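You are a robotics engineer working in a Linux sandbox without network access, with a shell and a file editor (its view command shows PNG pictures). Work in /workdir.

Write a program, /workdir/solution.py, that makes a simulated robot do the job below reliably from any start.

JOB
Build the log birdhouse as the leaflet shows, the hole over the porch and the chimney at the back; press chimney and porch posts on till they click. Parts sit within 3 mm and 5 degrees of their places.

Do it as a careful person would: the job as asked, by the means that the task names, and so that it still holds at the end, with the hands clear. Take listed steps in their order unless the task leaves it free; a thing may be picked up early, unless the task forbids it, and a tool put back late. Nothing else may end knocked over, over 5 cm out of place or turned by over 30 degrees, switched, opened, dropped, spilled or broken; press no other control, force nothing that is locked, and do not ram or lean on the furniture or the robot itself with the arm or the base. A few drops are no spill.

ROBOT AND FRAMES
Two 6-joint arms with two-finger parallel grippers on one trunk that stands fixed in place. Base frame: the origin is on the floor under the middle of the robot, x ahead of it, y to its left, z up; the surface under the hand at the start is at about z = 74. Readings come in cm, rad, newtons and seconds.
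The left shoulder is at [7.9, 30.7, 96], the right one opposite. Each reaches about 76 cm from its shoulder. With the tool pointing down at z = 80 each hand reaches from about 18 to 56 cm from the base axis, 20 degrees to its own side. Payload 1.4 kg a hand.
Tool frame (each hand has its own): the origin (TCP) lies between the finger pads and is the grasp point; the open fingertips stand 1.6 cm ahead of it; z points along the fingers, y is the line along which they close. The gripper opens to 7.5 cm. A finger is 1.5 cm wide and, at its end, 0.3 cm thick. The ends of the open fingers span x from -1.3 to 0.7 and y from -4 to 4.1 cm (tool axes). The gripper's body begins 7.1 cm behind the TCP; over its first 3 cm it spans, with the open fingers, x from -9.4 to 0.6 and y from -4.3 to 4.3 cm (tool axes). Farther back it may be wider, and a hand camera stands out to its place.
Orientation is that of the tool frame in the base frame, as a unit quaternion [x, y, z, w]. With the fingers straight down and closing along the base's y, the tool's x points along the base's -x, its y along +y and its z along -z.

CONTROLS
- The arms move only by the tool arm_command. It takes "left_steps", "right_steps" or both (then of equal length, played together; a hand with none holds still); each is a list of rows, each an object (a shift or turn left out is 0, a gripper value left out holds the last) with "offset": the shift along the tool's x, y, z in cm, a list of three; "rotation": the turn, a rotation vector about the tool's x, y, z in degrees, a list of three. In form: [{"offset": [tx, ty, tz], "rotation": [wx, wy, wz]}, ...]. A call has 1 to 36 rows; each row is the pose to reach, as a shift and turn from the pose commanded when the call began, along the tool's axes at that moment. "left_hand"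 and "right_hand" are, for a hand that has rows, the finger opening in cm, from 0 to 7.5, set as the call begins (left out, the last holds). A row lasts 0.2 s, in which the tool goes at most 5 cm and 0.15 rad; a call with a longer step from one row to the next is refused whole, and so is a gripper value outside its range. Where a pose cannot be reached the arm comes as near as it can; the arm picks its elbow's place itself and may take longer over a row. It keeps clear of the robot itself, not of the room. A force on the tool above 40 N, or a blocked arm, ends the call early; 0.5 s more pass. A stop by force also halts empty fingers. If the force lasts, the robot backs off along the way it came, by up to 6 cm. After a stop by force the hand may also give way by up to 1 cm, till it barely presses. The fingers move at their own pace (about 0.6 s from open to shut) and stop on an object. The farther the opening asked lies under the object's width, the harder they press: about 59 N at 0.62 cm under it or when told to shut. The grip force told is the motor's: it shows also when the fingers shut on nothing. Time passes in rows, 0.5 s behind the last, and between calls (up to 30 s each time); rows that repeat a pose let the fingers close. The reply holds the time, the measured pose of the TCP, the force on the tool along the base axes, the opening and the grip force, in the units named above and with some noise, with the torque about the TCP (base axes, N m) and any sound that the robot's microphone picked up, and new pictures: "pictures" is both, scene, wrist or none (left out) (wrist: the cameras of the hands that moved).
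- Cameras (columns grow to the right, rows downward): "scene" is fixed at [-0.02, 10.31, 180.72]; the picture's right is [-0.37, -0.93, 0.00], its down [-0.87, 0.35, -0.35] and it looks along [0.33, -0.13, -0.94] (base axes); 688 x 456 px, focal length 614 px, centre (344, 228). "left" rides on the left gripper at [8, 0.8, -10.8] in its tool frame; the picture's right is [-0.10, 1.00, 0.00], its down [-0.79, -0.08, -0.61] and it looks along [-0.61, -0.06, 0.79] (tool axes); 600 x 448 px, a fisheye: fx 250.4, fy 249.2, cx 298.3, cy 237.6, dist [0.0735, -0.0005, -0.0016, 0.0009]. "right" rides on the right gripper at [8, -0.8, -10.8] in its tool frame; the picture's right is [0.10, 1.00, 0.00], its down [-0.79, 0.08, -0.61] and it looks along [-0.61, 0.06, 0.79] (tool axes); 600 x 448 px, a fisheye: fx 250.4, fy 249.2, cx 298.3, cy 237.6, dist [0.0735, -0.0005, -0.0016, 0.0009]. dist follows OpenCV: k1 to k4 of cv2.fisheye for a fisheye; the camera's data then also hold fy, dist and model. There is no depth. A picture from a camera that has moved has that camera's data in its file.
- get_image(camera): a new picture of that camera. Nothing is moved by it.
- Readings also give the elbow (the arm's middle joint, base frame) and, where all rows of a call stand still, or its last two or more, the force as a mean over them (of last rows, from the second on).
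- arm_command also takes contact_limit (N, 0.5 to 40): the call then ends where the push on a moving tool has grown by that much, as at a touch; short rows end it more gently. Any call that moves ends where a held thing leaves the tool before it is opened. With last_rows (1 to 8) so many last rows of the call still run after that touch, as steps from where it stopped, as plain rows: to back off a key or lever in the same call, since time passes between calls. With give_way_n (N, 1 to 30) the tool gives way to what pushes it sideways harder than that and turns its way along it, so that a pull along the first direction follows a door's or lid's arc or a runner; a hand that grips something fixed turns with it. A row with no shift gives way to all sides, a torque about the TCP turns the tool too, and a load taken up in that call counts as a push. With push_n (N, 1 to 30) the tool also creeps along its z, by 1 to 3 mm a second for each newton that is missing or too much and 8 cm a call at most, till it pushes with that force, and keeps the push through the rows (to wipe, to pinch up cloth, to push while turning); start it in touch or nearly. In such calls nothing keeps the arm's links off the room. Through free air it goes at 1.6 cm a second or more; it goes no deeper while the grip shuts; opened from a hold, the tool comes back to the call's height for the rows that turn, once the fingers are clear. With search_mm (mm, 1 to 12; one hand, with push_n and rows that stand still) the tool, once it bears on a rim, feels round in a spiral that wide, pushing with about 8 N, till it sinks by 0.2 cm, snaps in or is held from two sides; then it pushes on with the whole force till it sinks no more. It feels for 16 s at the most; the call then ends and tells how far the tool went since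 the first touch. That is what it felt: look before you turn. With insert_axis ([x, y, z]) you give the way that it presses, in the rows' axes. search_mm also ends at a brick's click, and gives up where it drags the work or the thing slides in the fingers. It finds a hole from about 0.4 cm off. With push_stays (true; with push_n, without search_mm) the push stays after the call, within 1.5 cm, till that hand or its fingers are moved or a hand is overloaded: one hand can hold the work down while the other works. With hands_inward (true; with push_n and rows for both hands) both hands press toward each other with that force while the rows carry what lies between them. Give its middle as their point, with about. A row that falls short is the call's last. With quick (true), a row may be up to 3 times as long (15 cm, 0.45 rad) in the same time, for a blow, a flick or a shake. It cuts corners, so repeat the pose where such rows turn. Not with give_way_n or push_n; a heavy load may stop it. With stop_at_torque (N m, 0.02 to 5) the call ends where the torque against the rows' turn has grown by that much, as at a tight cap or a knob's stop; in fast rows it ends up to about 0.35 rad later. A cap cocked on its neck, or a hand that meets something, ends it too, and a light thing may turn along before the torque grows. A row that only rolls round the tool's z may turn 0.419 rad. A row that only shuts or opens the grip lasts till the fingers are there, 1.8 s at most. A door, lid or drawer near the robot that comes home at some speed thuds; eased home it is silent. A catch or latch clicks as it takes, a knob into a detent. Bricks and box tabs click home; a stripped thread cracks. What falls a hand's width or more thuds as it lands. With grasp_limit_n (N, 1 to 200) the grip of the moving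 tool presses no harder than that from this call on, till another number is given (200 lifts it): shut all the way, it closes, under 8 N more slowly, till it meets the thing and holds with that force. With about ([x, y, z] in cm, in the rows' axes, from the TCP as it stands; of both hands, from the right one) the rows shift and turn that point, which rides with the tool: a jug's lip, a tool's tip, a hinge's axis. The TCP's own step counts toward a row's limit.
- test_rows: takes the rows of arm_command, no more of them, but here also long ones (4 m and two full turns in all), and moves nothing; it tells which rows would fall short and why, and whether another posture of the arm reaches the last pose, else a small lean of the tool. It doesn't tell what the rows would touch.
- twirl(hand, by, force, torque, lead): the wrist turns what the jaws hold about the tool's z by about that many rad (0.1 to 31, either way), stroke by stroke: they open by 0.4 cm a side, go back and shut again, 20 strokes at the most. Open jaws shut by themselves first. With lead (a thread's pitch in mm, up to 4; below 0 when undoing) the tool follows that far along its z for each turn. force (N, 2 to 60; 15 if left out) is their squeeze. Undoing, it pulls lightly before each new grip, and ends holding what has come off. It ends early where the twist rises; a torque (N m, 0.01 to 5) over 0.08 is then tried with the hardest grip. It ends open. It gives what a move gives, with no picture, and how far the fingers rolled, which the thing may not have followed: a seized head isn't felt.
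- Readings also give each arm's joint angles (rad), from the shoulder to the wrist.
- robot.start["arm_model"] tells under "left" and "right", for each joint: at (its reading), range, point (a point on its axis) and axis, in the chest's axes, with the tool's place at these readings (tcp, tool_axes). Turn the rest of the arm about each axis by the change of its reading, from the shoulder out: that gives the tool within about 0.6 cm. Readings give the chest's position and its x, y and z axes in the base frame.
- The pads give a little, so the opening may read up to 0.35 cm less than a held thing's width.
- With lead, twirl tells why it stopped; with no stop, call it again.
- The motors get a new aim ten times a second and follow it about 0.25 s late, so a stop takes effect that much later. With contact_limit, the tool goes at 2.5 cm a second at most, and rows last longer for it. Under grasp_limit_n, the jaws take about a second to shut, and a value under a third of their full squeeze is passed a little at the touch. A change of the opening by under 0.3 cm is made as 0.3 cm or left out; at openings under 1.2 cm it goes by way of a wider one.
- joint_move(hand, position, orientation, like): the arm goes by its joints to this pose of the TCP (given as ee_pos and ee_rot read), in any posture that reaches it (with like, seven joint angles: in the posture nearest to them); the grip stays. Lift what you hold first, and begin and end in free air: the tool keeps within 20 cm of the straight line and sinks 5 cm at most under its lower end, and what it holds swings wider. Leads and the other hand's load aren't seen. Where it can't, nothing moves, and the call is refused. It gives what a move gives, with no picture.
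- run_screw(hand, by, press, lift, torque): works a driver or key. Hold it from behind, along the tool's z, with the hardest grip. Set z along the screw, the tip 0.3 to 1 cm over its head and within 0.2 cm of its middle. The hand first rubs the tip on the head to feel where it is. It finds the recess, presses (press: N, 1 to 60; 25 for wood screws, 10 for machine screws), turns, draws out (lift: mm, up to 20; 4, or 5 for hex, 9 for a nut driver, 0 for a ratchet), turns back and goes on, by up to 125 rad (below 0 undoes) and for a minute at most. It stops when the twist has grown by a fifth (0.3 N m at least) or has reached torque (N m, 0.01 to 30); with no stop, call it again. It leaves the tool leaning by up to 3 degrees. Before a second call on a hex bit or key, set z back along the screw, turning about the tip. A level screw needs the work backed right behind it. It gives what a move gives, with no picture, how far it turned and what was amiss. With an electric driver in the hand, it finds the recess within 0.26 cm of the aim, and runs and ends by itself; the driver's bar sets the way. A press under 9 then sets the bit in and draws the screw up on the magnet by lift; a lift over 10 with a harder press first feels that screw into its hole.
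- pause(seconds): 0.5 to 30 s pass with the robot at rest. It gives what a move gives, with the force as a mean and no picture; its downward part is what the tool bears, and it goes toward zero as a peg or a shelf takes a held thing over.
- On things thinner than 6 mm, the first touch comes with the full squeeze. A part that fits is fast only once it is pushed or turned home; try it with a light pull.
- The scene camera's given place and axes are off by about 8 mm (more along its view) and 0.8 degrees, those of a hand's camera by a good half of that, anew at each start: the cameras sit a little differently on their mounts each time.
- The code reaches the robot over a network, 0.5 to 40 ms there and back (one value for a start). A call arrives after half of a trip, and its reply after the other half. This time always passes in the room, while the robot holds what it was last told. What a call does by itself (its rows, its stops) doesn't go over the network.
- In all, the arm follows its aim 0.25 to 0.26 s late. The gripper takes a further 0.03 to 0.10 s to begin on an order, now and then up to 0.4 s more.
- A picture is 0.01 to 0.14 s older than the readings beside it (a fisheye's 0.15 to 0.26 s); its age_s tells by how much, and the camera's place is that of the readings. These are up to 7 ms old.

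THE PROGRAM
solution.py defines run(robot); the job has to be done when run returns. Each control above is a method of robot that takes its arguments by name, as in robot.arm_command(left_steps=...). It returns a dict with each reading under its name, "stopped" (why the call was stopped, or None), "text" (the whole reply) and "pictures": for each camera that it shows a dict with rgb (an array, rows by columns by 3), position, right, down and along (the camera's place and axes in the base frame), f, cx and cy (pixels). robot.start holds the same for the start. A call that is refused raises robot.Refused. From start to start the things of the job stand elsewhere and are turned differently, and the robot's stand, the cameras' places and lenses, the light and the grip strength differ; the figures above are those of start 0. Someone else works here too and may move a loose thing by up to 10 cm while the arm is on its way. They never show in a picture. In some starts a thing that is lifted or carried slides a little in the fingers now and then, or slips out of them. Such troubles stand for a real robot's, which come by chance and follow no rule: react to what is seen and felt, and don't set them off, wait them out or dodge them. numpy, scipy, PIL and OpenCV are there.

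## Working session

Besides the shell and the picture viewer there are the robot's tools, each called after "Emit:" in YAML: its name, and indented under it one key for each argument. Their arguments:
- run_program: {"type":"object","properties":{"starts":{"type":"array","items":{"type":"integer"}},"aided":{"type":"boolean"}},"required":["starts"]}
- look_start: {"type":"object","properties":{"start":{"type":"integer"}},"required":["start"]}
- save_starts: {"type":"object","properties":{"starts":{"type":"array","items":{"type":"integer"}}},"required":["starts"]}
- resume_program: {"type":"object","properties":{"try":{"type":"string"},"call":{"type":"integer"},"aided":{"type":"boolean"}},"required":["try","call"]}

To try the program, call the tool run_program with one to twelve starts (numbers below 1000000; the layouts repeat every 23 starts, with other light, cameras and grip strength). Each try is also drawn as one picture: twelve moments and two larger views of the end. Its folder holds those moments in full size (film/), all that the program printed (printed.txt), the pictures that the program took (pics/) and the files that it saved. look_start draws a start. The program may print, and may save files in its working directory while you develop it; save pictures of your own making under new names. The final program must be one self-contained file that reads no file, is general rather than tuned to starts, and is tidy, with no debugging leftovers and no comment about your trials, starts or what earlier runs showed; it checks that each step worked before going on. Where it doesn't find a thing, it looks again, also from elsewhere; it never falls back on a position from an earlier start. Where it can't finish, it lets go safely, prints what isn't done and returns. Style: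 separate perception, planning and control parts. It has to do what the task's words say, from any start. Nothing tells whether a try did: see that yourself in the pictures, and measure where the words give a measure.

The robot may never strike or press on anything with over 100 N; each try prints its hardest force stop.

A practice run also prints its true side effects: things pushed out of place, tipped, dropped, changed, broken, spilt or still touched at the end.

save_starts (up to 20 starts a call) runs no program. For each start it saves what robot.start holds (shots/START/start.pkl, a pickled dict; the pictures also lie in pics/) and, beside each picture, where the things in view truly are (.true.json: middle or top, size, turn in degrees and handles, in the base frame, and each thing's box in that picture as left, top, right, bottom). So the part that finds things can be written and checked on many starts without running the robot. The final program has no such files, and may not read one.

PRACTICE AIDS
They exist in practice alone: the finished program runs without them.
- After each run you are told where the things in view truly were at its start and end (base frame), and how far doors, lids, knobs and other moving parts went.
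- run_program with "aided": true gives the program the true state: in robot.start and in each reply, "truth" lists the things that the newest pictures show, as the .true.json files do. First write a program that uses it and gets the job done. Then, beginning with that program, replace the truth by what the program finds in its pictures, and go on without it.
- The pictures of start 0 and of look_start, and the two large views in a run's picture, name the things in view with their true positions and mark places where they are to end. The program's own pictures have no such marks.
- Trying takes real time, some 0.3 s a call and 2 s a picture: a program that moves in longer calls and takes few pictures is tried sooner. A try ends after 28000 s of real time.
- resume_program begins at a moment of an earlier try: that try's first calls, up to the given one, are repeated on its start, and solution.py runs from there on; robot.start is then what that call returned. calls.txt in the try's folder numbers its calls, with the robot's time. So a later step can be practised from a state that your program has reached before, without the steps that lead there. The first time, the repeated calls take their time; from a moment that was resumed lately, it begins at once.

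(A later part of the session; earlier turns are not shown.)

```bash
cd /workdir; ls; ls runs | tail; wc -l src/*.py dev/*.py; tail -40 runs/018_start1/log.txt
```

```text
build
dev
pics
py
runs
shots
solution.py
src
start0
011_start8
011_start9
012_start0
013_start0
014_start0
015_start0
016_start0
017_start0
018_start1
018_start2
   229 src/10_geometry.py
   157 src/20_kit.py
   172 src/30_robot.py
   721 src/40_perception.py
   485 src/50_planning.py
   104 src/60_control.py
   326 src/70_job.py
   104 dev/ba0.py
    42 dev/cal.py
    42 dev/closeup_solution.py
    17 dev/crop.py
    33 dev/dry.py
    33 dev/ex.py
    51 dev/fingerfit.py
    88 dev/hooks.py
    28 dev/kfit.py
    38 dev/kfit2.py
    74 dev/kin.py
    33 dev/lib.py
    49 dev/mod0.py
    13 dev/mont.py
    38 dev/pf.py
    41 dev/pf2.py
    12 dev/survey_solution.py
   118 dev/vis0.py
  3048 total
[467 635s]      settle 3 [-0.04  0.   -0.16 -0.01  0.15  0.06]
[468 635s]    look left [50.26 -1.88 86.88]
[468 635s]    held sup 0.70/101 [-0.04 -0.04  0.13 -0.09 -0.2  -0.16] 0.0s
[468 635s]    house sup 0.58/937 [-0.09 -0.39 -0.29  0.45  0.12  0.19] 0.1s
[470 637s]      settle 2 [ 0.04  0.   -0.06 -0.03 -0.19  0.12]
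[471 637s]    look left [50.3  -2.14 86.52]
[471 637s]    held sup 0.77/105 [-0.07  0.02  0.08  0.02 -0.12  0.17] 0.0s
[471 637s]    house sup 0.45/975 [-0.17 -0.76 -0.72  0.88  0.11 -0.33] 0.2s
[471 637s] TROUBLE HouseMoved the house does not look as expected
[471 637s] Traceback (most recent call last):
  File "solution.py", line 2281, in run
    try: _run(_S['robot'])
         ~~~~^^^^^^^^^^^^^
  File "solution.py", line 2194, in run
    Builder(robot).build()
    ~~~~~~~~~~~~~~~~~~~~^^
  File "solution.py", line 2188, in build
    self.step()
    ~~~~~~~~~^^
  File "solution.py", line 2232, in g
    r = f(self, *a, **k)
  File "solution.py", line 2183, in step
    self.fill(self.todo[0])
    ~~~~~~~~~^^^^^^^^^^^^^^
  File "solution.py", line 2133, in fill
    self.insert(self.pick(move.thing, move.take), seat, move.give)
    ~~~~~~~~~~~^^^^^^^^^^^^^^^^^^^^^^^^^^^^^^^^^^^^^^^^^^^^^^^^^^^
  File "solution.py", line 2232, in g
    r = f(self, *a, **k)
  File "solution.py", line 2157, in insert
    tool, before = self.take_aim(arm, place), tool
                   ~~~~~~~~~~~~~^^^^^^^^^^^^
  File "solution.py", line 2146, in take_aim
    return self.locate_house(view, [arm.held.at(held.pose)]) @ place @ inverse(arm.held.pose)
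           ~~~~~~~~~~~~~~~~~^^^^^^^^^^^^^^^^^^^^^^^^^^^^^^^^
  File "solution.py", line 2018, in locate_house
    raise HouseMoved("the house does not look as expected")
<run_path>.HouseMoved: the house does not look as expected

[471 637s] END todo 8
```

```bash
cd /workdir; cat src/10_geometry.py src/20_kit.py src/30_robot.py
```

```text
"""Builds the log birdhouse with two arms and their wrist cameras.

Lengths are in cm, angles in rad, poses are 4x4 matrices in the base frame.
The parts, in order: geometry, the kit's and the robot's models, perception,
planning, control, and the job itself.
"""
import functools
import itertools
from collections import Counter

import cv2
import numpy as np
from scipy.sparse.csgraph import dijkstra
from scipy.spatial import ConvexHull
from scipy.spatial.transform import Rotation

DEG = np.pi / 180
X, Y, Z = 0, 1, 2


class Trouble(Exception):
    """A step did not work out; the message tells what was seen or felt."""


class Changed(Trouble):
    """Things are otherwise than planned for, but known."""


class Lost(Trouble):
    """A part is no longer where it was."""

    def __init__(self, message, place):
        super().__init__(message)
        self.place = place


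class HouseMoved(Trouble):
    """The house has to be found again."""


# =============================================================================
# Geometry
# =============================================================================

def turn(axis, angle):
    """Rotation matrices about a coordinate axis."""
    angle = np.asarray(angle, float)
    i, j = (axis + 1) % 3, (axis + 2) % 3
    R = np.zeros(angle.shape + (3, 3))
    R[..., axis, axis] = 1
    R[..., i, i] = R[..., j, j] = np.cos(angle)
    R[..., j, i] = np.sin(angle)
    R[..., i, j] = -np.sin(angle)
    return R


def pose(R=np.eye(3), p=(0, 0, 0)):
    R, p = np.asarray(R, float), np.asarray(p, float)
    M = np.zeros(np.broadcast_shapes(R.shape[:-2], p.shape[:-1]) + (4, 4))
    M[..., :3, :3], M[..., :3, 3], M[..., 3, 3] = R, p, 1
    return M


def shift(x=0.0, y=0.0, z=0.0):
    return pose(p=(x, y, z))


def raised(M, height):
    return pose(p=np.multiply.outer(height, (0, 0, 1))) @ M


def spin(axis, angle):
    return pose(turn(axis, angle))


def inverse(M):
    R = np.swapaxes(M[..., :3, :3], -1, -2)
    return pose(R, -(R @ M[..., :3, 3:])[..., 0])


def apply(M, points):
    """Points moved by a pose, or by each pose of a stack."""
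    points = np.asarray(points, float)
    moved = points @ np.swapaxes(M[..., :3, :3], -1, -2)
    return moved + (M[..., :3, 3] if points.ndim == 1 else M[..., None, :3, 3])


def from_twist(d):
    return pose(Rotation.from_rotvec(d[..., 3:]).as_matrix(), d[..., :3])


def to_twist(M):
    return np.concatenate([M[..., :3, 3], Rotation.from_matrix(M[..., :3, :3]).as_rotvec()], -1)


def adjoint(M):
    """Carries a small twist from the frame M into M's parent frame."""
    R = M[:3, :3]
    return np.block([[R, np.cross(M[:3, 3], R.T).T], [np.zeros((3, 3)), R]])


def gap(A, B):
    """Distance and angle between two poses."""
    d = to_twist(inverse(A) @ B)
    return norm(d[..., :3]), norm(d[..., 3:])


def heading(M):
    """How far a nearly level pose is turned about the vertical."""
    return np.arctan2(M[..., Y, X] - M[..., X, Y], M[..., X, X] + M[..., Y, Y])


def between(A, B, shares):
    """Poses on the straight way from A to B."""
    return A @ from_twist(np.outer(shares, to_twist(inverse(A) @ B)))


def norm(v):
    return np.linalg.norm(v, axis=-1)


def unit(v):
    return v / (norm(v)[..., None] + 1e-12)


def prism(profile, axis, low, high):
    return np.vstack([np.insert(np.array(profile, float), axis, v, axis=1) for v in (low, high)])


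def block(x0, x1, y0, y1, z0, z1):
    return prism([(x0, y0), (x1, y0), (x1, y1), (x0, y1)], Z, z0, z1)


def turned(profile, centre=(0, 0), sides=12):
    """Corners of a round piece; the profile lists (radius, height)."""
    angles = (np.arange(sides) + 0.5) * 2 * np.pi / sides
    ring = np.c_[np.cos(angles), np.sin(angles)] / np.cos(np.pi / sides)
    return np.vstack([np.insert(r * ring + centre, Z, z, axis=1) for r, z in profile])


class Shape:
    """A solid made of convex pieces, with points sampled along its edges.

    Rims are the round edges of holes, as (centre, normal, radius). Faint tells
    from a point and its direction whether an edge hardly shows in pictures.
    """

    def __init__(self, pieces, rims=(), step=0.3, faint=None):
        self.pieces = [np.array(p, float) for p in pieces]
        faces = [self._faces(p) for p in self.pieces]
        most = max(map(len, faces))
        self.faces = np.array([np.vstack([f] + [f[:1]] * (most - len(f))) for f in faces])
        self.boxes = np.array([(p.min(0), p.max(0)) for p in self.pieces])
        self.low, self.high = self.boxes[:, 0].min(0), self.boxes[:, 1].max(0)
        self.middle = (self.low + self.high) / 2
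        self.corners = np.vstack(self.pieces)
        self.radius = norm(self.corners - self.middle).max()
        rows = [row for k, f in enumerate(faces) for row in self._edge_samples(k, f, step)]
        rows = [row for row in rows if not (faint and faint(*row[:2]))]
        rows += [row for rim in rims for row in self._rim_samples(*rim)]
        self.points, self.tangents, self.left, self.right = np.swapaxes(np.array(rows), 0, 1)
        bend = (self.left * self.right).sum(1)
        self.rim = bend > 0.9999
        self.sharp = self.rim | (bend < np.cos(55 * DEG))

    @staticmethod
    def _faces(corners):
        faces = []
        for face in ConvexHull(corners).equations:
            if all(np.abs(face - other).max() > 1e-3 for other in faces):
                faces.append(face)
        return np.array(faces)

    def _edge_samples(self, k, faces, step):
        corners, others = self.pieces[k], np.delete(self.faces, k, axis=0)
        touching = np.abs(corners @ faces[:, :3].T + faces[:, 3]) < 1e-3
        for i, j in itertools.combinations(range(len(faces)), 2):
            ends = corners[touching[:, i] & touching[:, j]]
            if len(ends) < 2:
                continue
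            a, b = faces[i, :3], faces[j, :3]
            along = unit(np.cross(a, b))
            first, last = ends[np.argmin(ends @ along)], ends[np.argmax(ends @ along)]
            count = int(norm(last - first) / step + 0.5)
            points = first + np.outer(np.arange(count) + 0.5, last - first) / max(count, 1)
            for u, v in ((a, b), (b, a)):
                beyond = points + 0.02 * unit(v - u * (u @ v)) - 0.004 * u
                outside = (others[..., :3] @ beyond.T + others[..., 3:]).max(1) > 0
                points = points[outside.all(0)]
            for point in points:
                yield point, along, a, b

    @staticmethod
    def _rim_samples(centre, normal, radius):
        normal = np.array(normal, float)
        a = unit(np.cross(normal, (0.3, 0.5, 0.7)))
        for angle in np.linspace(0, 2 * np.pi, max(12, int(20 * radius)), endpoint=False):
            out = a * np.cos(angle) + np.cross(normal, a) * np.sin(angle)
            yield centre + radius * out, np.cross(normal, out), normal, normal

    def distance(self, points, limit):
        """Lower bound of the distance to points given in the shape's frame, up to a limit for each."""
        result = np.zeros(len(points)) + limit
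        close = np.flatnonzero(np.maximum(self.low - points, points - self.high).max(1) < result)
        for faces, (low, high) in zip(self.faces, self.boxes) if len(close) else ():
            beyond = np.maximum(low - points[close], points[close] - high)
            inside = beyond.max(1) < result[close]
            near, to_box = close[inside], norm(np.maximum(beyond[inside], 0))
            to_faces = (points[near] @ faces[:, :3].T + faces[:, 3]).max(1)
            result[near] = np.minimum(result[near], np.where(to_box > 0, np.maximum(to_faces, to_box), to_faces))
        return result

    def hides(self, eye, points, grow, short):
        """Which points the shape hides from the eye, all in the shape's frame."""
        length = norm(points - eye)
        rays = unit(points - eye) + 1e-9
        a, b = (self.low - grow - eye) / rays, (self.high + grow - eye) / rays
        enter, leave = np.minimum(a, b).max(1), np.maximum(a, b).min(1)
        near = np.flatnonzero((enter < leave) & (enter < length) & (leave > 0))
        hidden = np.zeros(len(points), bool)
        if len(near):
            slope = self.faces[..., :3] @ rays[near].T
            reach = (grow - self.faces[..., :3] @ eye - self.faces[..., 3])[..., None] / slope
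            enter = np.where(slope < 0, reach, 0).max(1)
            leave = np.where(slope > 0, reach, np.inf).min(1)
            hidden[near] = (enter < np.minimum(leave, length[near] - short)).any(0)
        return hidden


# =============================================================================
# The kit: the parts' shapes, and their places as the leaflet shows them
# =============================================================================

TABLE = 74.0
PLATE = 1.5                     # thickness of the floor
HOUSE_Y = 2.4                   # middle of the walls on the floor; the porch is toward -y
DOWEL_X, DOWEL_Y, DOWEL_TOP = 5.5, 4.2, 10.8
NOTCH = 1.1
RIDGE, CHIMNEY_Y = 9.74, 3.88    # on the roof: top of the ridge beam, and the place of its peg
PORCH_PEGS = [(side * 5.05, -7.75) for side in (1, -1)]
WARM, GREEN, BRIGHT, SOLID = range(4)
HALF_TURN = spin(Z, np.pi)


def log_pieces(axis, half_length, hole, lowest=-1.0):
    """A notched log along an axis; a sill is one cut off at its middle."""
    def cut(profile):
        return [(u, max(v, lowest)) for u, v in profile]
    body = cut([(s * u, t * v) for s in (1, -1) for t in (1, -1) for u, v in ((1, 0.58), (0.55, 1))])
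    waist = cut([(s, t * 0.45) for s in (1, -1) for t in (1, -1)])
    pieces = [prism(body, axis, NOTCH - hole, hole - NOTCH)]
    for end in (1, -1):
        pieces += [prism(waist, axis, end * (hole - NOTCH), end * (hole + NOTCH)),
                   prism(body, axis, end * (hole + NOTCH), end * half_length)]
    return pieces


def log_shape(half_length, hole):
    rims = [((end * hole, 0, up * 0.45), (0, 0, up), 0.34) for end in (1, -1) for up in (1, -1)]
    return Shape(log_pieces(X, half_length, hole), rims)


def floor_shape():
    pieces = [block(-8.5, 8.5, -9.6, 9.6, 0, PLATE)]
    for x in (DOWEL_X, -DOWEL_X):
        pieces += [p + (x, HOUSE_Y, PLATE) for p in log_pieces(Y, 6.5, DOWEL_Y, lowest=-0.05)]
        pieces += [turned([(0.3, PLATE + 0.4), (0.3, 10.48), (0.15, DOWEL_TOP)], (x, HOUSE_Y + y))
                   for y in (DOWEL_Y, -DOWEL_Y)]
    pieces += [turned([(0.3, PLATE - 0.1), (0.3, PLATE + 0.8), (0.2, PLATE + 1.0)], peg) for peg in PORCH_PEGS]
    return Shape(pieces)


def gable_shape(entrance):
    rims = [((0, side * 0.8, 2.8), (0, side, 0), 1.39) for side in (1, -1) if entrance]
    return Shape([prism([(-7.8, 0), (7.8, 0), (7.8, 0.8), (0, 7.33), (-7.8, 0.8)], Y, -0.8, 0.8)], rims)


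def roof_shape():
    """Two shingled slabs, the ridge beam with the chimney's peg, and the keel below it."""
    sine, cosine, pieces = np.sin(40 * DEG), np.cos(40 * DEG), []
    for side in (1, -1):
        eave, up, out = np.array([(side * 9.234, 0), (-side * cosine, sine), (side * sine, cosine)])
        profiles = [[eave, eave + 0.55 * out, (0, 7.75), (0, 7.75 + 0.55 / cosine)]]
        for foot in (eave + 0.55 * out + (0.1 + 2.806 * row) * up for row in range(4)):
            head = foot + 2.806 * up
            profiles.append([foot - 0.05 * out, foot + 0.24 * out, head + 0.01 * out, head - 0.05 * out])
        pieces += [prism(profile, Y, -7.61, 7.61) for profile in profiles]
    keel = [(side * y, z) for side in (1, -1) for y, z in ((3.27, 7.75), (3.27, 6.3), (2.78, 5.4))]
    pieces += [block(-0.885, 0.885, -7.68, 7.68, 7.8, RIDGE), prism(keel, X, -0.4, 0.4),
               turned([(0.32, RIDGE - 0.1), (0.32, 10.85), (0.22, 11.0)], (0, CHIMNEY_Y))]
    return Shape(pieces, faint=lambda point, along: abs(along[Y]) > 0.9 and 1.2 < point[Z] < 7.5)


def chimney_shape():
    pieces = [block(-1.105, 1.105, -1.105, 1.105, 0, 3.28), block(-1.24, 1.24, -1.24, 1.24, 3.28, 3.69)]
    return Shape(pieces, [((0, 0, 0), (0, 0, -1), 0.41)], step=0.15)


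def post_shape():
    knob = [(0.75 * np.sin(angle), 4.23 - 0.62 * np.cos(angle)) for angle in np.array([35, 70, 110, 145, 168]) * DEG]
    pieces = [turned([(0.8, 0), (0.8, 3.35), (0.37, 3.68)], sides=16), turned(knob, sides=16)]
    return Shape(pieces, [((0, 0, 0), (0, 0, -1), 0.4)], step=0.15)


class Kind:
    """One sort of part. Rests are groups of poses on the table that look alike from afar."""

    def __init__(self, name, count, shape, colour, rests, symmetries=(np.eye(4),), outline=None):
        self.name, self.count, self.shape, self.colour, self.rests = name, count, shape, colour, rests
        self.symmetries = np.array(symmetries)
        self.hull = Shape([shape.corners if outline is None else outline], step=0.6)


def quarter_turns(rest, count=4):
    return [spin(Z, k * 2 * np.pi / count) @ rest for k in range(count)]


def lying(shape, height, tilt=0.0):
    """A small upright part laid on its side, its z along the table's x."""
    return shift(z=height) @ spin(Y, np.pi / 2 - tilt) @ pose(p=-shape.middle)


LONG_SHAPE, SHORT_SHAPE, FLOOR_SHAPE = log_shape(7.8, DOWEL_X), log_shape(6.5, DOWEL_Y), floor_shape()
CHIMNEY_SHAPE, POST_SHAPE = chimney_shape(), post_shape()
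LOG_RESTS = [[shift(z=1)]]
LOG_FLIPS = [np.eye(4)] + [spin(axis, np.pi) for axis in (X, Y, Z)]
FLOOR = Kind("floor", 1, FLOOR_SHAPE, WARM, [quarter_turns(pose())], outline=FLOOR_SHAPE.pieces[0])
LONG_PLAIN = Kind("long plain log", 6, LONG_SHAPE, WARM, LOG_RESTS, LOG_FLIPS)
LONG_GREEN = Kind("long green log", 2, LONG_SHAPE, GREEN, LOG_RESTS, LOG_FLIPS)
SHORT_PLAIN = Kind("short plain log", 4, SHORT_SHAPE, WARM, LOG_RESTS, LOG_FLIPS)
SHORT_GREEN = Kind("short green log", 2, SHORT_SHAPE, GREEN, LOG_RESTS, LOG_FLIPS)
FRONT_GABLE = Kind("gable with a hole", 1, gable_shape(True), WARM, [[pose()]], quarter_turns(pose(), 2))
BACK_GABLE = Kind("plain gable", 1, gable_shape(False), WARM, [[pose()]], quarter_turns(pose(), 2))
ROOF = Kind("roof", 1, roof_shape(), WARM, [[pose(), spin(Z, np.pi / 2)]])
CHIMNEY = Kind("chimney", 1, CHIMNEY_SHAPE, WARM, [quarter_turns(lying(CHIMNEY_SHAPE, 1.18, 2.4 * DEG))],
               quarter_turns(pose()))
POST = Kind("porch post", 2, POST_SHAPE, BRIGHT, [quarter_turns(lying(POST_SHAPE, 0.8), 2)], quarter_turns(pose(), 12))
LOGS, GABLES = [LONG_PLAIN, LONG_GREEN, SHORT_PLAIN, SHORT_GREEN], [FRONT_GABLE, BACK_GABLE]
PARTS = LOGS + GABLES + [ROOF, CHIMNEY, POST]


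class Seat:
    """A part's place in the floor's frame, and how far above it the part first meets the house."""

    def __init__(self, kind, where, entry, clicks=False):
        self.kind, self.pose, self.entry, self.clicks = kind, where, entry, clicks

    def on(self, floor_pose):
        return Thing(self.kind, floor_pose @ self.pose)


def course(kind, height):
    """The seats of two logs that lie opposite each other."""
    if kind.shape is LONG_SHAPE:
        places = [shift(0, HOUSE_Y + side * DOWEL_Y, height) for side in (1, -1)]
    else:
        places = [shift(side * DOWEL_X, HOUSE_Y, height) @ spin(Z, np.pi / 2) for side in (1, -1)]
    return [Seat(kind, place, DOWEL_TOP + 0.45 - height) for place in places]


WALL_TOP = 9.5
ROOF_PLACE = shift(0, HOUSE_Y, WALL_TOP - 0.42)
LEAFLET = [course(kind, PLATE + 1 + layer) for layer, kind in enumerate(
    (LONG_PLAIN, SHORT_PLAIN, LONG_PLAIN, SHORT_GREEN, LONG_GREEN, SHORT_PLAIN, LONG_PLAIN))]
LEAFLET += [[Seat(kind, shift(0, HOUSE_Y + y, WALL_TOP), DOWEL_TOP - WALL_TOP)
             for kind, y in ((BACK_GABLE, DOWEL_Y), (FRONT_GABLE, -DOWEL_Y))],
            [Seat(ROOF, ROOF_PLACE, 2.35)],
            [Seat(CHIMNEY, ROOF_PLACE @ shift(0, CHIMNEY_Y, RIDGE), 1.26, clicks=True)],
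            [Seat(POST, shift(x, y, PLATE), 1.0, clicks=True) for x, y in PORCH_PEGS]]
SEATS = list(itertools.chain(*LEAFLET))


class Thing:
    """A part and where it is."""

    def __init__(self, kind, where):
        self.kind, self.shape, self.pose = kind, kind.shape, where

    @property
    def middle(self):
        return apply(self.pose, self.shape.middle)

    def at(self, where):
        return Thing(self.kind, where)


# =============================================================================
# The robot: kinematics, its errors, and the hand's outline
# =============================================================================

SIDES = ("left", "right")
POINTING_DOWN = np.diag([-1.0, 1.0, -1.0])
WIDEST = 7.5


def aim(place, yaw=0.0, pitch=0.0, lean=0.0):
    """Tool pose, angles in degrees. The camera looks toward yaw; pitch lowers it."""
    return pose(turn(Z, yaw * DEG) @ turn(X, lean * DEG) @ turn(Y, -pitch * DEG) @ POINTING_DOWN, place)


def read_pose(reply, side):
    return pose(Rotation.from_quat(reply[side + "_ee_rot"]).as_matrix(), reply[side + "_ee_pos"])


class ArmModel:
    """Closed-form kinematics of one arm, and how its true pose differs from the readings.

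    Joints: swing, shoulder, elbow, wrist lean, side lean, roll. The errors are
    joint offsets, the camera's mount, the base's place and tilt, and the
    joints' sag per N m; calibration fills them in.
    """

    OFFSETS, MOUNT, BASE, TILT, SAG = slice(0, 6), slice(6, 12), slice(12, 15), slice(15, 17), slice(17, 21)
    EXPECTED = np.r_[np.zeros(15), 0.0, -0.7, 0.0, 0.04, 0.58, 0.65] * DEG
    SPREAD = np.r_[[2 * DEG] * 6, 0.25, 0.25, 0.5, [0.4 * DEG] * 3, [0.5] * 3, [0.8 * DEG] * 2,
                   np.array([0.1, 0.1, 0.5, 0.5]) * DEG]
    MASSES = np.array([1.0, 1.0, 0.6, 0.7])

    def __init__(self, start, side):
        data, joints = start["arm_model"][side], [0, 1, 3, 4, 5, 6]
        chest = np.array(start["chest position"], float)
        points, axes = np.array(data["point"])[joints] + chest, np.array(data["axis"])[joints]
        tool = pose(Rotation.from_matrix(np.array(data["tool_axes"]).T).as_matrix(), data["tcp"] + chest)
        wrist = points[4] + axes[4] * ((points[5] - points[4]) @ axes[4])
        self.side, self.outward = side, 1 if side == "left" else -1
        self.base = np.r_[points[0, :2], points[1, 2]]
        self.links = np.r_[norm(points[1, :2] - points[0, :2]), norm(np.diff([*points[1:4], wrist], axis=0))]
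        self.wrist = apply(inverse(tool), wrist)
        angles = self.solve(tool)[0]
        sense = np.sign((self.chain(angles)[2] * axes).sum(1))
        travel = np.array(data["range"])[joints] - np.array(data["at"])[joints, None]
        self.lowest, self.highest = np.sort(angles[:, None] + sense[:, None] * travel, axis=1).T
        self.errors = self.EXPECTED.copy()
        self.given_mount = inverse(read_pose(start, side)) @ camera_pose(start["pictures"][side])

    def solve(self, tools):
        """Joint angles of tool poses, and how many cm the arm could still stretch."""
        offset, upper, fore, last = self.links
        R = tools[..., :3, :3]
        wrist = tools[..., :3, 3] + R @ self.wrist - self.base
        swing = np.arctan2(wrist[..., 1], wrist[..., 0])
        local = turn(Z, -swing) @ R @ POINTING_DOWN
        side = np.arcsin(np.clip(-local[..., 1, 2], -1, 1))
        lean = np.arctan2(-local[..., 0, 2], local[..., 2, 2])
        roll = np.arctan2(local[..., 1, 0], local[..., 1, 1])
        out, up = norm(wrist[..., :2]) - offset - last * np.sin(lean), wrist[..., 2] + last * np.cos(lean)
        span = np.hypot(out, up)
        bend = np.arccos(np.clip((span ** 2 - upper ** 2 - fore ** 2) / (2 * upper * fore), -1, 1))
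        rise = np.arctan2(up, out) + np.arctan2(fore * np.sin(bend), upper + fore * np.cos(bend))
        return np.stack([swing, rise, bend, lean - rise + bend, side, roll], -1), upper + fore - span

    def chain(self, angles):
        """Tool poses, and a point on and the direction of each joint's axis."""
        swing, rise, bend, tip, side, roll = np.moveaxis(np.asarray(angles, float), -1, 0)
        plane, lean = turn(Z, swing), tip + rise - bend
        points = [self.base + 0 * plane[..., X]]
        for length, slope in zip(self.links, (0 * rise, rise, rise - bend, lean - np.pi / 2)):
            step = np.cos(slope)[..., None] * plane[..., X] + np.sin(slope)[..., None] * plane[..., Z]
            points.append(points[-1] + length * step)
        leaned = plane @ turn(Y, -lean)
        R = leaned @ turn(X, side) @ turn(Z, roll) @ POINTING_DOWN
        axes = [plane[..., Z], -plane[..., Y], plane[..., Y], -plane[..., Y], leaned[..., X], -R[..., Z]]
        return pose(R, points[-1] - R @ self.wrist), np.stack(points + points[-1:], -2), np.stack(axes, -2)

    def _deflection(self, angles, errors):
        tools, points, axes = self.chain(angles)
        centres = np.stack([points[..., 1:3, :].mean(-2), points[..., 2:4, :].mean(-2), points[..., 4, :],
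                            apply(tools, np.array([self.wrist[0], 0, -10.0]))], -2)
        levers = centres[..., None, :, :] - points[..., 1:5, None, :]
        torques = (np.cross(levers, (0, 0, -0.0981)) * axes[..., 1:5, None, :]).sum(-1)
        deflection = np.zeros_like(angles) + errors[self.OFFSETS]
        deflection[..., 1:5] += (torques * np.triu(np.tile(self.MASSES, (4, 1)))).sum(-1) * errors[self.SAG]
        return deflection

    def _stand(self, errors):
        tilt = from_twist(np.r_[errors[self.BASE], errors[self.TILT], 0])
        return pose(p=self.base) @ tilt @ pose(p=-self.base)

    def true_pose(self, read, errors=None):
        errors = self.errors if errors is None else errors
        angles = self.solve(read)[0]
        return self._stand(errors) @ self.chain(angles + self._deflection(angles, errors))[0]

    def angles_for(self, tools):
        """Joint angles to command for true tool poses, and the room left to their limits in rad."""
        true, stretch = self.solve(inverse(self._stand(self.errors)) @ tools)
        angles = true - self._deflection(true - self.errors[self.OFFSETS], self.errors)
        room = np.minimum(angles - self.lowest, self.highest - angles).min(-1)
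        return angles, np.minimum(room, (stretch - 0.3) / 8)

    def mount_error(self, errors=None):
        return from_twist((self.errors if errors is None else errors)[self.MOUNT])

    def mount(self):
        return self.given_mount @ self.mount_error()


def camera_pose(picture):
    axes = np.array([picture["right"], picture["down"], picture["along"]]).T
    return pose(Rotation.from_matrix(axes).as_matrix(), picture["position"])


# Finger outlines as (x, distance outward from the pad, z) in the tool frame.
FINGER_BACK = np.array([(0.57, 0.24, 1.6), (0.585, 0.755, -1.31), (0.61, 2.27, -5.0), (0.62, 2.35, -7.1)])
FINGER_SLANT = np.array([(-0.37, 0.0, 1.6), (-2.32, 0.035, -0.6), (-6.38, 0.35, -5.0), (-8.3, 0.5, -7.1)])
FINGER_END = np.array([(0.57, 0.0, 1.41), (0.57, 0.24, 1.41)])
PALM = block(-9.4, 0.7, -4.4, 4.4, -10.1, -6.3)


def finger_section(z):
    """Near x, far x and thickness of a finger at a depth z."""
    def along(outline, column):
        return np.interp(-z, -outline[:, Z], outline[:, column])
    return along(FINGER_BACK, X), along(FINGER_SLANT, X), along(FINGER_BACK, Y)


def on_fingers(points, opening):
    """Points of one finger, put on both."""
    points = np.array(points, float) + (0, opening / 2, 0)
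    return points, points * (1, -1, 1)


def hand_pieces(opening):
    """Convex pieces of the hand as its own camera sees it."""
    pieces = [PALM, turned([(3.4, -18), (3.4, -10)], (-4.4, 0))]
    for depths in zip(FINGER_BACK[:-1, Z], FINGER_BACK[1:, Z]):
        sections = [(z, *finger_section(z)) for z in depths]
        corners = [(x, out, z) for z, near, far, thick in sections for x in (near, far) for out in (0, thick)]
        pieces += on_fingers(corners, opening)
    return pieces


def finger_edges(opening):
    """Sample points and directions of the finger edges that stand out against the room."""
    lines = [(*FINGER_BACK[0:2], 8), (*FINGER_BACK[1:3], 12), (*FINGER_SLANT[0:2], 6), (*FINGER_END, 2),
             (FINGER_SLANT[1], FINGER_SLANT[1:3].mean(0), 7)]
    points = np.vstack([a + np.outer((np.arange(n) + 0.7) / (n + 0.4), b - a) for a, b, n in lines])
    tangents = np.vstack([np.tile(unit(b - a), (n, 1)) for a, b, n in lines])
    return np.vstack(on_fingers(points, opening)), np.vstack(on_fingers(tangents, 0))


def hand_balls(opening, camera):
    """Balls (x, y, z, radius) that fill the hand; camera is its pose in the tool frame."""
    balls, z = [], 1.48
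    while z > -6.5:
        near, far, thick = finger_section(z)
        radius, step = thick / 2, max(0.4, 0.6 * thick)
        for x in np.linspace(near - radius, far + radius, int((near - far) / step) + 1):
            balls += [(*centre, radius) for centre in on_fingers((x, radius, z), opening)]
        z -= step
    balls += [(x, y, -7.6, 1.0) for x in np.linspace(-8.5, -0.3, 8) for y in np.linspace(-3.5, 3.5, 7)]
    balls += [(x, y, -9.6, 1.8) for x in np.linspace(-7.8, -1.0, 4) for y in (-2.7, 0, 2.7)]
    balls += [(-4.4, 0, z, radius) for z, radius in ((-12.5, 4.0), (-15, 4.2), (-17.5, 4.5))]
    balls += [(x, camera[Y, 3], -11.5, 1.1) for x in (1.5, 3, 4.5, 6)]
    balls += [(*apply(camera, np.array([0, 0, depth])), 1.9) for depth in (-0.8, -2.2)]
    return np.array(balls)
```

```bash
cd /workdir; sed -n 1,400p src/40_perception.py
```

```text
# =============================================================================
# Perception: pictures, edge fits, finding parts, and calibration
# =============================================================================

def ramp(value, low, high):
    return np.clip((value - low) / (high - low), 0, 1)


def sample(image, pixels, how=cv2.INTER_LINEAR):
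    """Image values at a 2-D array of pixel positions; zero outside."""
    return cv2.remap(image, np.ascontiguousarray(pixels, np.float32), None, how)


class View:
    """A fisheye picture of a wrist camera, with the pose of the camera and its hand."""

    def __init__(self, model, reply, picture):
        self.model, self.opening = model, reply[model.side + "_width"]
        self.read = read_pose(reply, model.side)
        self.given_mount = inverse(self.read) @ camera_pose(picture)
        self.focal = np.array([picture["f"], picture["fy"]])
        self.centre = np.array([picture["cx"], picture["cy"]]) - 0.5
        self.distortion = np.r_[np.array(picture["dist"])[::-1], 1]
        self.rgb = picture["rgb"]
        red, green, blue = np.moveaxis(self.rgb.astype(np.float32), 2, 0)
        tones = np.dstack([(red + green + blue) / 3, red - blue, 1.5 * green - 0.75 * (red + blue)])
        self.tones = cv2.GaussianBlur(tones, (0, 0), 0.6)
        self.wobble = np.zeros(6)
        self._colours = None
        self.place()
        self.open = self._open_pixels()

    def camera_for(self, errors):
        return self.model.true_pose(self.read, errors) @ self.given_mount @ self.model.mount_error(errors)

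    def place(self):
        self.camera = self.camera_for(self.model.errors) @ from_twist(self.wobble)
        self.tool = self.camera @ inverse(self.given_mount @ self.model.mount_error())
        self.eye = self.camera[:3, 3]

    def pixels_of(self, local):
        """Pixel positions of points in the camera's frame."""
        across = np.hypot(local[..., X], local[..., Y]) + 1e-9
        angle = np.arctan2(across, local[..., Z])
        scale = angle * np.polyval(self.distortion, angle * angle) / across
        return local[..., :2] * scale[..., None] * self.focal + self.centre

    def project(self, points):
        return self.pixels_of((points - self.eye) @ self.camera[:3, :3])

    def _open_pixels(self):
        """Mask of the pixels inside the lens that the hand does not cover."""
        mask = np.zeros(self.rgb.shape[:2], np.uint8)
        cv2.circle(mask, tuple(int(c) for c in self.centre), 296, 1, -1)
        for piece in hand_pieces(self.opening):
            points = (piece[:, None] + piece[None]).reshape(-1, 3) / 2
            outline = cv2.convexHull(self.project(apply(self.tool, points)).round().astype(np.int32))
            cv2.fillConvexPoly(mask, outline, 0)
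        return cv2.erode(mask, np.ones((7, 7)), borderValue=0).astype(np.float32)

    def shows(self, points):
        """Which points fall on open pixels."""
        if not len(points):
            return np.zeros(0, bool)
        return sample(self.open, self.project(points)[None], cv2.INTER_NEAREST)[0] > 0

    @property
    def colours(self):
        """How warm, green, bright and unlike the table each pixel is, from 0 to 1."""
        if self._colours is None:
            self._colours = self._classify()
        return self._colours

    def _classify(self):
        smooth = cv2.GaussianBlur(self.rgb.astype(np.float32), (0, 0), 0.8)
        red, green, blue = np.moveaxis(np.log(smooth + 15) - 0.6 * np.log(268 - smooth), 2, 0)
        tint = np.dstack([red - blue, green - (red + blue) / 2, (red + green + blue) / 3])
        spots = np.array(list(itertools.product(np.arange(30, 62), np.arange(-45, 46), [TABLE])))
        spots = spots[self.shows(spots)]
        seen = sample(tint, self.project(spots)[None])[0] if len(spots) > 50 else tint[self.open > 0]
        table = np.median(seen[seen[:, 0] <= np.median(seen[:, 0])], axis=0)
        tint[..., 2] -= table[2]
        tint[..., :2] -= table[:2] * np.exp(0.5 * np.minimum(tint[..., 2:], 0))
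        bare = (np.abs(tint) < (0.22, 0.08, 0.5)).all(2) * self.open
        local = cv2.resize(np.dstack([tint * bare[..., None], bare]), None, fx=0.25, fy=0.25,
                           interpolation=cv2.INTER_AREA)
        local = cv2.resize(cv2.GaussianBlur(local, (0, 0), 6), self.open.shape[::-1])
        warmth, greenness, light = np.moveaxis(tint - local[..., :3] / (local[..., 3:] + 0.02), 2, 0)
        green = ramp(greenness - 0.3 * np.maximum(warmth, 0), 0.12, 0.24) * (1 - ramp(light, 0.9, 1.3))
        warm, bright = ramp(warmth, 0.18, 0.34), ramp(light, 0.2, 0.45)
        solid = np.maximum.reduce([warm, green, bright])
        return np.dstack([np.maximum(warm, bright) * (1 - green), green, bright * (1 - ramp(warmth, 0.3, 0.6)),
                          solid]).astype(np.float32)

    def hidden(self, points, things, own=None):
        """Which points lie behind any of the things."""
        hidden = np.zeros(len(points), bool)
        for thing in things:
            into, rest = inverse(thing.pose), np.flatnonzero(~hidden)
            grow, short = (-0.01, 0.05) if thing is own else (0.04, 0.3)
            hidden[rest] = thing.shape.hides(apply(into, self.eye), apply(into, points[rest]), grow, short)
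        return hidden


class Edges:
    """Model edge points of one rigid body that a view should show, and where it shows them."""

    def __init__(self, view, points, tangents):
        self.view, self.points, self.tangents = view, points, tangents

    @classmethod
    def of(cls, view, body, others):
        """The edges of a body, which is a list of things; the first one gives the frame."""
        points, tangents = [], []
        for thing in body:
            shape = thing.shape
            toward = unit(apply(inverse(thing.pose), view.eye) - shape.points)
            facing = np.sort([(toward * shape.left).sum(1), (toward * shape.right).sum(1)], axis=0)
            keep = np.flatnonzero((facing[1] > 0) & ((facing[0] <= 0) | shape.sharp & (facing[0] > 0.25)))
            keep = keep[view.shows(apply(thing.pose, shape.points[keep]))]
            keep = keep[~view.hidden(apply(thing.pose, shape.points[keep]), list(body) + list(others), thing)]
            local = inverse(body[0].pose) @ thing.pose
            points.append(apply(local, shape.points[keep]))
            tangents.append(shape.tangents[keep] @ local[:3, :3].T)
        return cls(view, np.vstack(points), np.vstack(tangents))

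    def search(self, relative, reach):
        """Finds the picture's edge near each point, for the body at a pose in the camera's frame."""
        expected = self.view.pixels_of(apply(relative, self.points))
        along = unit(self.view.pixels_of(apply(relative, self.points + 0.01 * self.tangents)) - expected)
        self.normals = along[:, ::-1] * (-1, 1)
        offsets = np.arange(-reach - 1.5, reach + 1.6, 0.5)
        slope = self._slopes(expected, along, offsets)
        before, here, after = slope[:, :-2], slope[:, 1:-1], slope[:, 2:]
        merit = here * (here >= before) * (here > after) * np.exp(-0.5 * (offsets[2:-2] / (0.62 * reach)) ** 2)
        best = np.arange(len(merit)), merit.argmax(1)
        bend = np.minimum(before[best] - 2 * here[best] + after[best], -1e-3)
        found = offsets[2:-2][best[1]] + np.clip(0.25 * (before[best] - after[best]) / bend, -0.5, 0.5)
        self.pixels = expected + found[:, None] * self.normals
        self.strength = np.where(merit[best] > 0, here[best], 0)

    def _slopes(self, pixels, along, offsets):
        lines = pixels[:, None] + offsets[:, None] * self.normals[:, None]
        profile = sum(sample(self.view.tones, lines + side * along[:, None], cv2.INTER_CUBIC)
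                      for side in (-1.2, 0, 1.2)) / 3
        return norm(profile[:, 2:] - profile[:, :-2])

    def misses(self, relative):
        return ((self.pixels - self.view.pixels_of(apply(relative, self.points))) * self.normals).sum(1)

    def equations(self, relative, tolerance):
        """Normal equations for a twist of the body, with far misses weighted down."""
        miss = self.misses(relative)
        slopes = np.stack([miss - self.misses(relative @ pose(p=1e-3 * axis)) for axis in np.eye(3)], 1) * 1e3
        jacobian = np.c_[slopes, np.cross(self.points, slopes)]
        weight = 0.8 * ramp(self.strength, 3, 25) ** 2 / (1 + (miss / tolerance) ** 2) ** 2
        return jacobian.T * weight @ jacobian, jacobian.T @ (weight * miss)

    def agreement(self, relative):
        """From 0 to 1 for each point: how surely the picture has an edge there."""
        return ramp(self.strength, 4, 12) * (1 - ramp(np.abs(self.misses(relative)), 0.7, 1.5))


class Outline(Edges):
    """Edges that are only sought where a large convex thing ends and the table begins."""

    def _slopes(self, pixels, along, offsets):
        outward = np.sign(((pixels - (pixels.min(0) + pixels.max(0)) / 2) * self.normals).sum(1))[:, None]

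        def solid(distances):
            return np.mean([sample(self.view.colours, pixels[:, None] + (offsets[1:-1] + d * outward)[..., None]
                                   * self.normals[:, None])[..., SOLID] for d in distances], axis=0)

        return 40 * np.maximum(solid((-1, -3, -6, -10, -15)) - solid((1, 2, 3)) - 0.4, 0)


COARSE, MEDIUM, FINE = (10, 7, 5, 3, 2, 2), (5, 3, 2, 2), (3, 2, 2)
ON_TABLE = np.array([1.0, 1.0, 0.08, 0.15 * DEG, 0.15 * DEG, 10 * DEG])
FREE = np.array([1.0, 1.0, 1.0, 3 * DEG, 3 * DEG, 5 * DEG])
NEARBY = np.array([0.3, 0.3, 0.2, 0.4 * DEG, 0.4 * DEG, 1 * DEG])
IN_HAND = np.array([0.25, 0.05, 0.25, 0.7 * DEG, 2 * DEG, 0.7 * DEG])
WOBBLE = np.array([0.04] * 3 + [0.07 * DEG] * 3)


class Fit:
    """Moves a body from its given pose till its edges lie on those of the views.

    The spread tells how far it may be off, along and about the axes of a frame.
    The support is the share of its expected edges that the pictures confirm.
    While that is poor, the fit starts again from poses near its best one.
    """

    def __init__(self, views, body, others=(), spread=ON_TABLE, reaches=MEDIUM, frame=None, restarts=0,
                 finder=Edges):
        self.start = body[0].pose
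        into_axes = adjoint(inverse(pose(p=self.start[:3, 3]) if frame is None else frame) @ self.start)
        self.prior = into_axes.T / spread ** 2 @ into_axes
        self.edges = [e for e in (finder.of(view, body, others) for view in views) if len(e.points) >= 8]
        self.count = sum(len(edges.points) for edges in self.edges)
        best = self._descend(self.start, reaches)
        kicks = np.random.default_rng(0).normal(size=(restarts, 6)) * spread * 0.4
        for kick in kicks @ np.linalg.inv(into_axes).T:
            if best[0] > 0.8:
                break
            best = max(best, self._descend(best[1] @ from_twist(kick), MEDIUM), key=lambda result: result[0])
        self.support, self.pose = self._descend(best[1], (2,)) if restarts else best

    def _descend(self, start, reaches):
        self.pose = start
        for reach in reaches:
            for edges in self.edges:
                edges.search(self.relative(edges), reach)
            for _ in range(2):
                stiffness, pull = self.prior, -self.prior @ to_twist(inverse(self.start) @ self.pose)
                for edges in self.edges:
                    matrix, vector = self._equations(edges, 0.4 * reach, shaky=len(self.edges) > 1)
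                    stiffness, pull = stiffness + matrix, pull + vector
                self.pose = self.pose @ from_twist(np.linalg.solve(stiffness, pull))
        return sum(e.agreement(self.relative(e)).sum() for e in self.edges) / (self.count + 5), self.pose

    def relative(self, edges):
        return inverse(edges.view.camera) @ self.pose

    def _equations(self, edges, tolerance, shaky):
        matrix, vector = edges.equations(self.relative(edges), tolerance)
        if not shaky:
            return matrix, vector
        carry = adjoint(inverse(self.relative(edges)))
        soften = np.linalg.inv(np.eye(6) + matrix @ (carry * WOBBLE ** 2) @ carry.T)
        return soften @ matrix, soften @ vector


def best_views(views, thing, others, count):
    """The views that show a thing largest and most fully."""
    probes = apply(thing.pose, thing.kind.hull.points[::3])
    probes += 0.15 * (thing.middle - probes)
    rated = []
    for view in views:
        shown = view.shows(probes)
        if shown.mean() > 0.3:
            shown[shown] = ~view.hidden(probes[shown], others)
            offset = view.eye - thing.middle
            rated.append((shown.mean() ** 2 * (0.3 + unit(offset)[Z]) / norm(offset) ** 2, view))
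    return [view for merit, view in sorted(rated, key=lambda r: -r[0])[:count] if merit > 0]


def colour_share(views, thing, others=()):
    """How much of what the views show at a thing's place has its colour."""
    probes = apply(thing.pose, thing.kind.hull.points)
    probes += 0.3 * (probes.mean(0) - probes)
    values = [np.zeros(1)]
    for view in views:
        shown = probes[view.shows(probes)]
        shown = shown[~view.hidden(shown, others)]
        if len(shown):
            values.append(sample(view.colours, view.project(shown)[None])[0, :, thing.kind.colour])
    return np.concatenate(values).mean()


class Map:
    """What the views show at a few heights over the table, as seen from above."""

    CELL, HEIGHTS = 0.4, (1.0, 3.5, 6.0)

    def __init__(self, views, others=(), low=(12, -64), high=(80, 60), heights=HEIGHTS):
        xs, ys = (np.arange(a, b, self.CELL) for a, b in zip(low, high))
        self.cells = np.stack(np.meshgrid(xs, ys, indexing="ij"), -1)
        self.heights = heights
        masks = [self._mask(view, others) for view in views]
        self.layers = [self._layer(views, masks, TABLE + height) for height in heights]

    @staticmethod
    def _mask(view, others):
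        mask = view.open.copy()
        for piece in (apply(thing.pose, p) for thing in others for p in thing.shape.pieces):
            if apply(inverse(view.camera), piece)[:, Z].min() > 0:
                cv2.fillConvexPoly(mask, cv2.convexHull(view.project(piece).round().astype(np.int32)), 0)
        return mask

    def _layer(self, views, masks, z):
        points = np.insert(self.cells, Z, z, axis=-1)
        total, weights = 0.7e-3, 1e-3
        for view, mask in zip(views, masks):
            pixels, offset = view.project(points), view.eye - points
            weight = (sample(mask, pixels) * (30 / norm(offset)) ** 2 * unit(offset)[..., Z] ** 2)[..., None]
            total, weights = total + weight * sample(view.colours, pixels), weights + weight
        return ramp(total / weights, 0.45, 0.92).astype(np.float32)

    def candidates(self, kind, rest):
        """Yields the matches (score, pose on the table) of a kind in a resting pose, best first."""
        reach = int(kind.hull.radius / self.CELL) + 4
        grid = np.stack(np.meshgrid(*[np.arange(-reach, reach + 1) * self.CELL] * 2, indexing="ij"), -1)
        yaws = np.arange(0, np.pi, (15 if kind.hull.radius < 4 else 6) * DEG)
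        scores = np.array([self._match(kind, spin(Z, yaw) @ rest, grid) for yaw in yaws])
        best = scores.max(0)
        while True:
            cell = np.unravel_index(best.argmax(), best.shape)
            where = pose(turn(Z, yaws[scores[:, cell[0], cell[1]].argmax()]), np.r_[self.cells[cell], TABLE])
            yield best[cell], where
            best[self.under(Thing(kind, where @ rest), 1.2)] = -1

    def under(self, thing, margin):
        """Mask of the cells that a thing stands on."""
        points = np.insert(self.cells.reshape(-1, 2), Z, TABLE + self.heights[0], axis=1)
        near = thing.kind.hull.distance(apply(inverse(thing.pose), points), margin + 0.1) < margin
        return near.reshape(self.cells.shape[:2])

    def erase(self, thing):
        self.layers[0][self.under(thing, 0.4)] = 0

    def _match(self, kind, where, grid):
        distances = [kind.hull.distance(apply(inverse(where), np.insert(grid.reshape(-1, 2), Z, z, axis=1)), 3)
                     .reshape(grid.shape[:2]) for z in self.heights]
        inside = [(d < -0.1) / (np.array(distances) < -0.1).sum() for d in distances]
        around = [(d > 0.35) & (distances[0] < 1.1) for d in distances]
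        shares = np.array([0.7, 0.2, 0.1][:len(self.heights)])
        score = 0
        for layer, body, ring, share in zip(self.layers, inside, around, shares / shares.sum()):
            for channel, kernel in ((kind.colour, body), (SOLID, -share * ring / ring.sum())):
                if kernel.any():
                    score = score + cv2.filter2D(layer[..., channel], -1, kernel, borderType=cv2.BORDER_CONSTANT)
        return score


class Ground:
    """The table top: its near edge, and where things stand that are not known parts."""

    FOREIGN_HEIGHT = 22.0

    def __init__(self, views, things):
        chart = Map(views, things, heights=(0.3,))
        self.origin, self.size = chart.cells[0, 0], chart.cells.shape[:2]
        self.near_edge = min(apply(thing.pose, thing.shape.corners)[:, X].min() for thing in things)
        solid = (chart.layers[0][..., SOLID] > 0.65) & (self.field(things) > 0.8)
        solid = (solid & (chart.cells[..., X] > self.near_edge + 1)).astype(np.uint8)
        solid = cv2.morphologyEx(solid, cv2.MORPH_OPEN, np.ones((2, 2)))
        self.foreign = self._distances(1 - solid) - self._distances(solid)
        _, _, stats, centres = cv2.connectedComponentsWithStats(solid)
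        areas, places = stats[1:, cv2.CC_STAT_AREA] * Map.CELL ** 2, self.origin + centres[1:, ::-1] * Map.CELL
        self.blobs = [(area, np.r_[place, TABLE + 1]) for area, place in zip(areas, places) if area > 2]

    @staticmethod
    def _distances(mask):
        return np.minimum(cv2.distanceTransform(mask, cv2.DIST_L2, 5) * Map.CELL, 50)

    def _cells(self, points):
        return ((points[..., :2] - self.origin) / Map.CELL).round().astype(np.int32)

    def field(self, things):
        """Each cell's distance from the things, as seen from above."""
        free = np.ones(self.size, np.uint8)
        for thing in things:
            corners = self._cells(apply(thing.pose, thing.shape.corners))
            cv2.fillConvexPoly(free, cv2.convexHull(np.ascontiguousarray(corners[:, ::-1])), 0)
        return self._distances(free)

    def lookup(self, field, points):
        return field[tuple(np.moveaxis(np.clip(self._cells(points), 0, np.array(self.size) - 1), -1, 0))]

    def from_foreign(self, points):
        return np.maximum(self.lookup(self.foreign, points), points[..., Z] - TABLE - self.FOREIGN_HEIGHT)


def rest_of(thing):
    """The way of resting on the table that is nearest to the thing's pose."""
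    rests = np.array(list(itertools.chain(*thing.kind.rests)))[:, None] @ thing.kind.symmetries
    return max(rests.reshape(-1, 4, 4), key=lambda rest: rest[Z, :3] @ thing.pose[Z, :3])


def level(thing):
    """The pose of the thing resting on the table that is nearest to its own."""
    rest = rest_of(thing)
    flat = thing.pose @ inverse(rest)
    return pose(turn(Z, heading(flat)), (flat[X, 3], flat[Y, 3], TABLE)) @ rest


def overlap(a, b):
    """Whether two things would take up the same room."""
    probes = [apply(inverse(q.pose) @ p.pose, (p.kind.hull.points + p.kind.hull.points.mean(0)) / 2)
              for p, q in ((a, b), (b, a))]
    return min(b.kind.hull.distance(probes[0], 1).min(), a.kind.hull.distance(probes[1], 1).min()) < 0


def find_parts(views, wanted, known):
    """Finds loose parts on the table, large ones first; wanted counts them by kind.

    Returns the sure finds, and the doubtful ones in the order in which they deserve a closer look.
    """
    chart, found, doubtful, sought = Map(views, known), [], [], Counter(wanted)
    sought[BACK_GABLE] += sought.pop(FRONT_GABLE, 0)

    def missing(kind):
        return sum(thing.kind is kind for thing in found) < sought[kind]

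    def is_free(thing):
        return not any(overlap(thing, other) for other in found + list(known))

    for thing in known:
        chart.erase(thing)
    for kind in sorted(sought, key=lambda k: -k.shape.radius):
```

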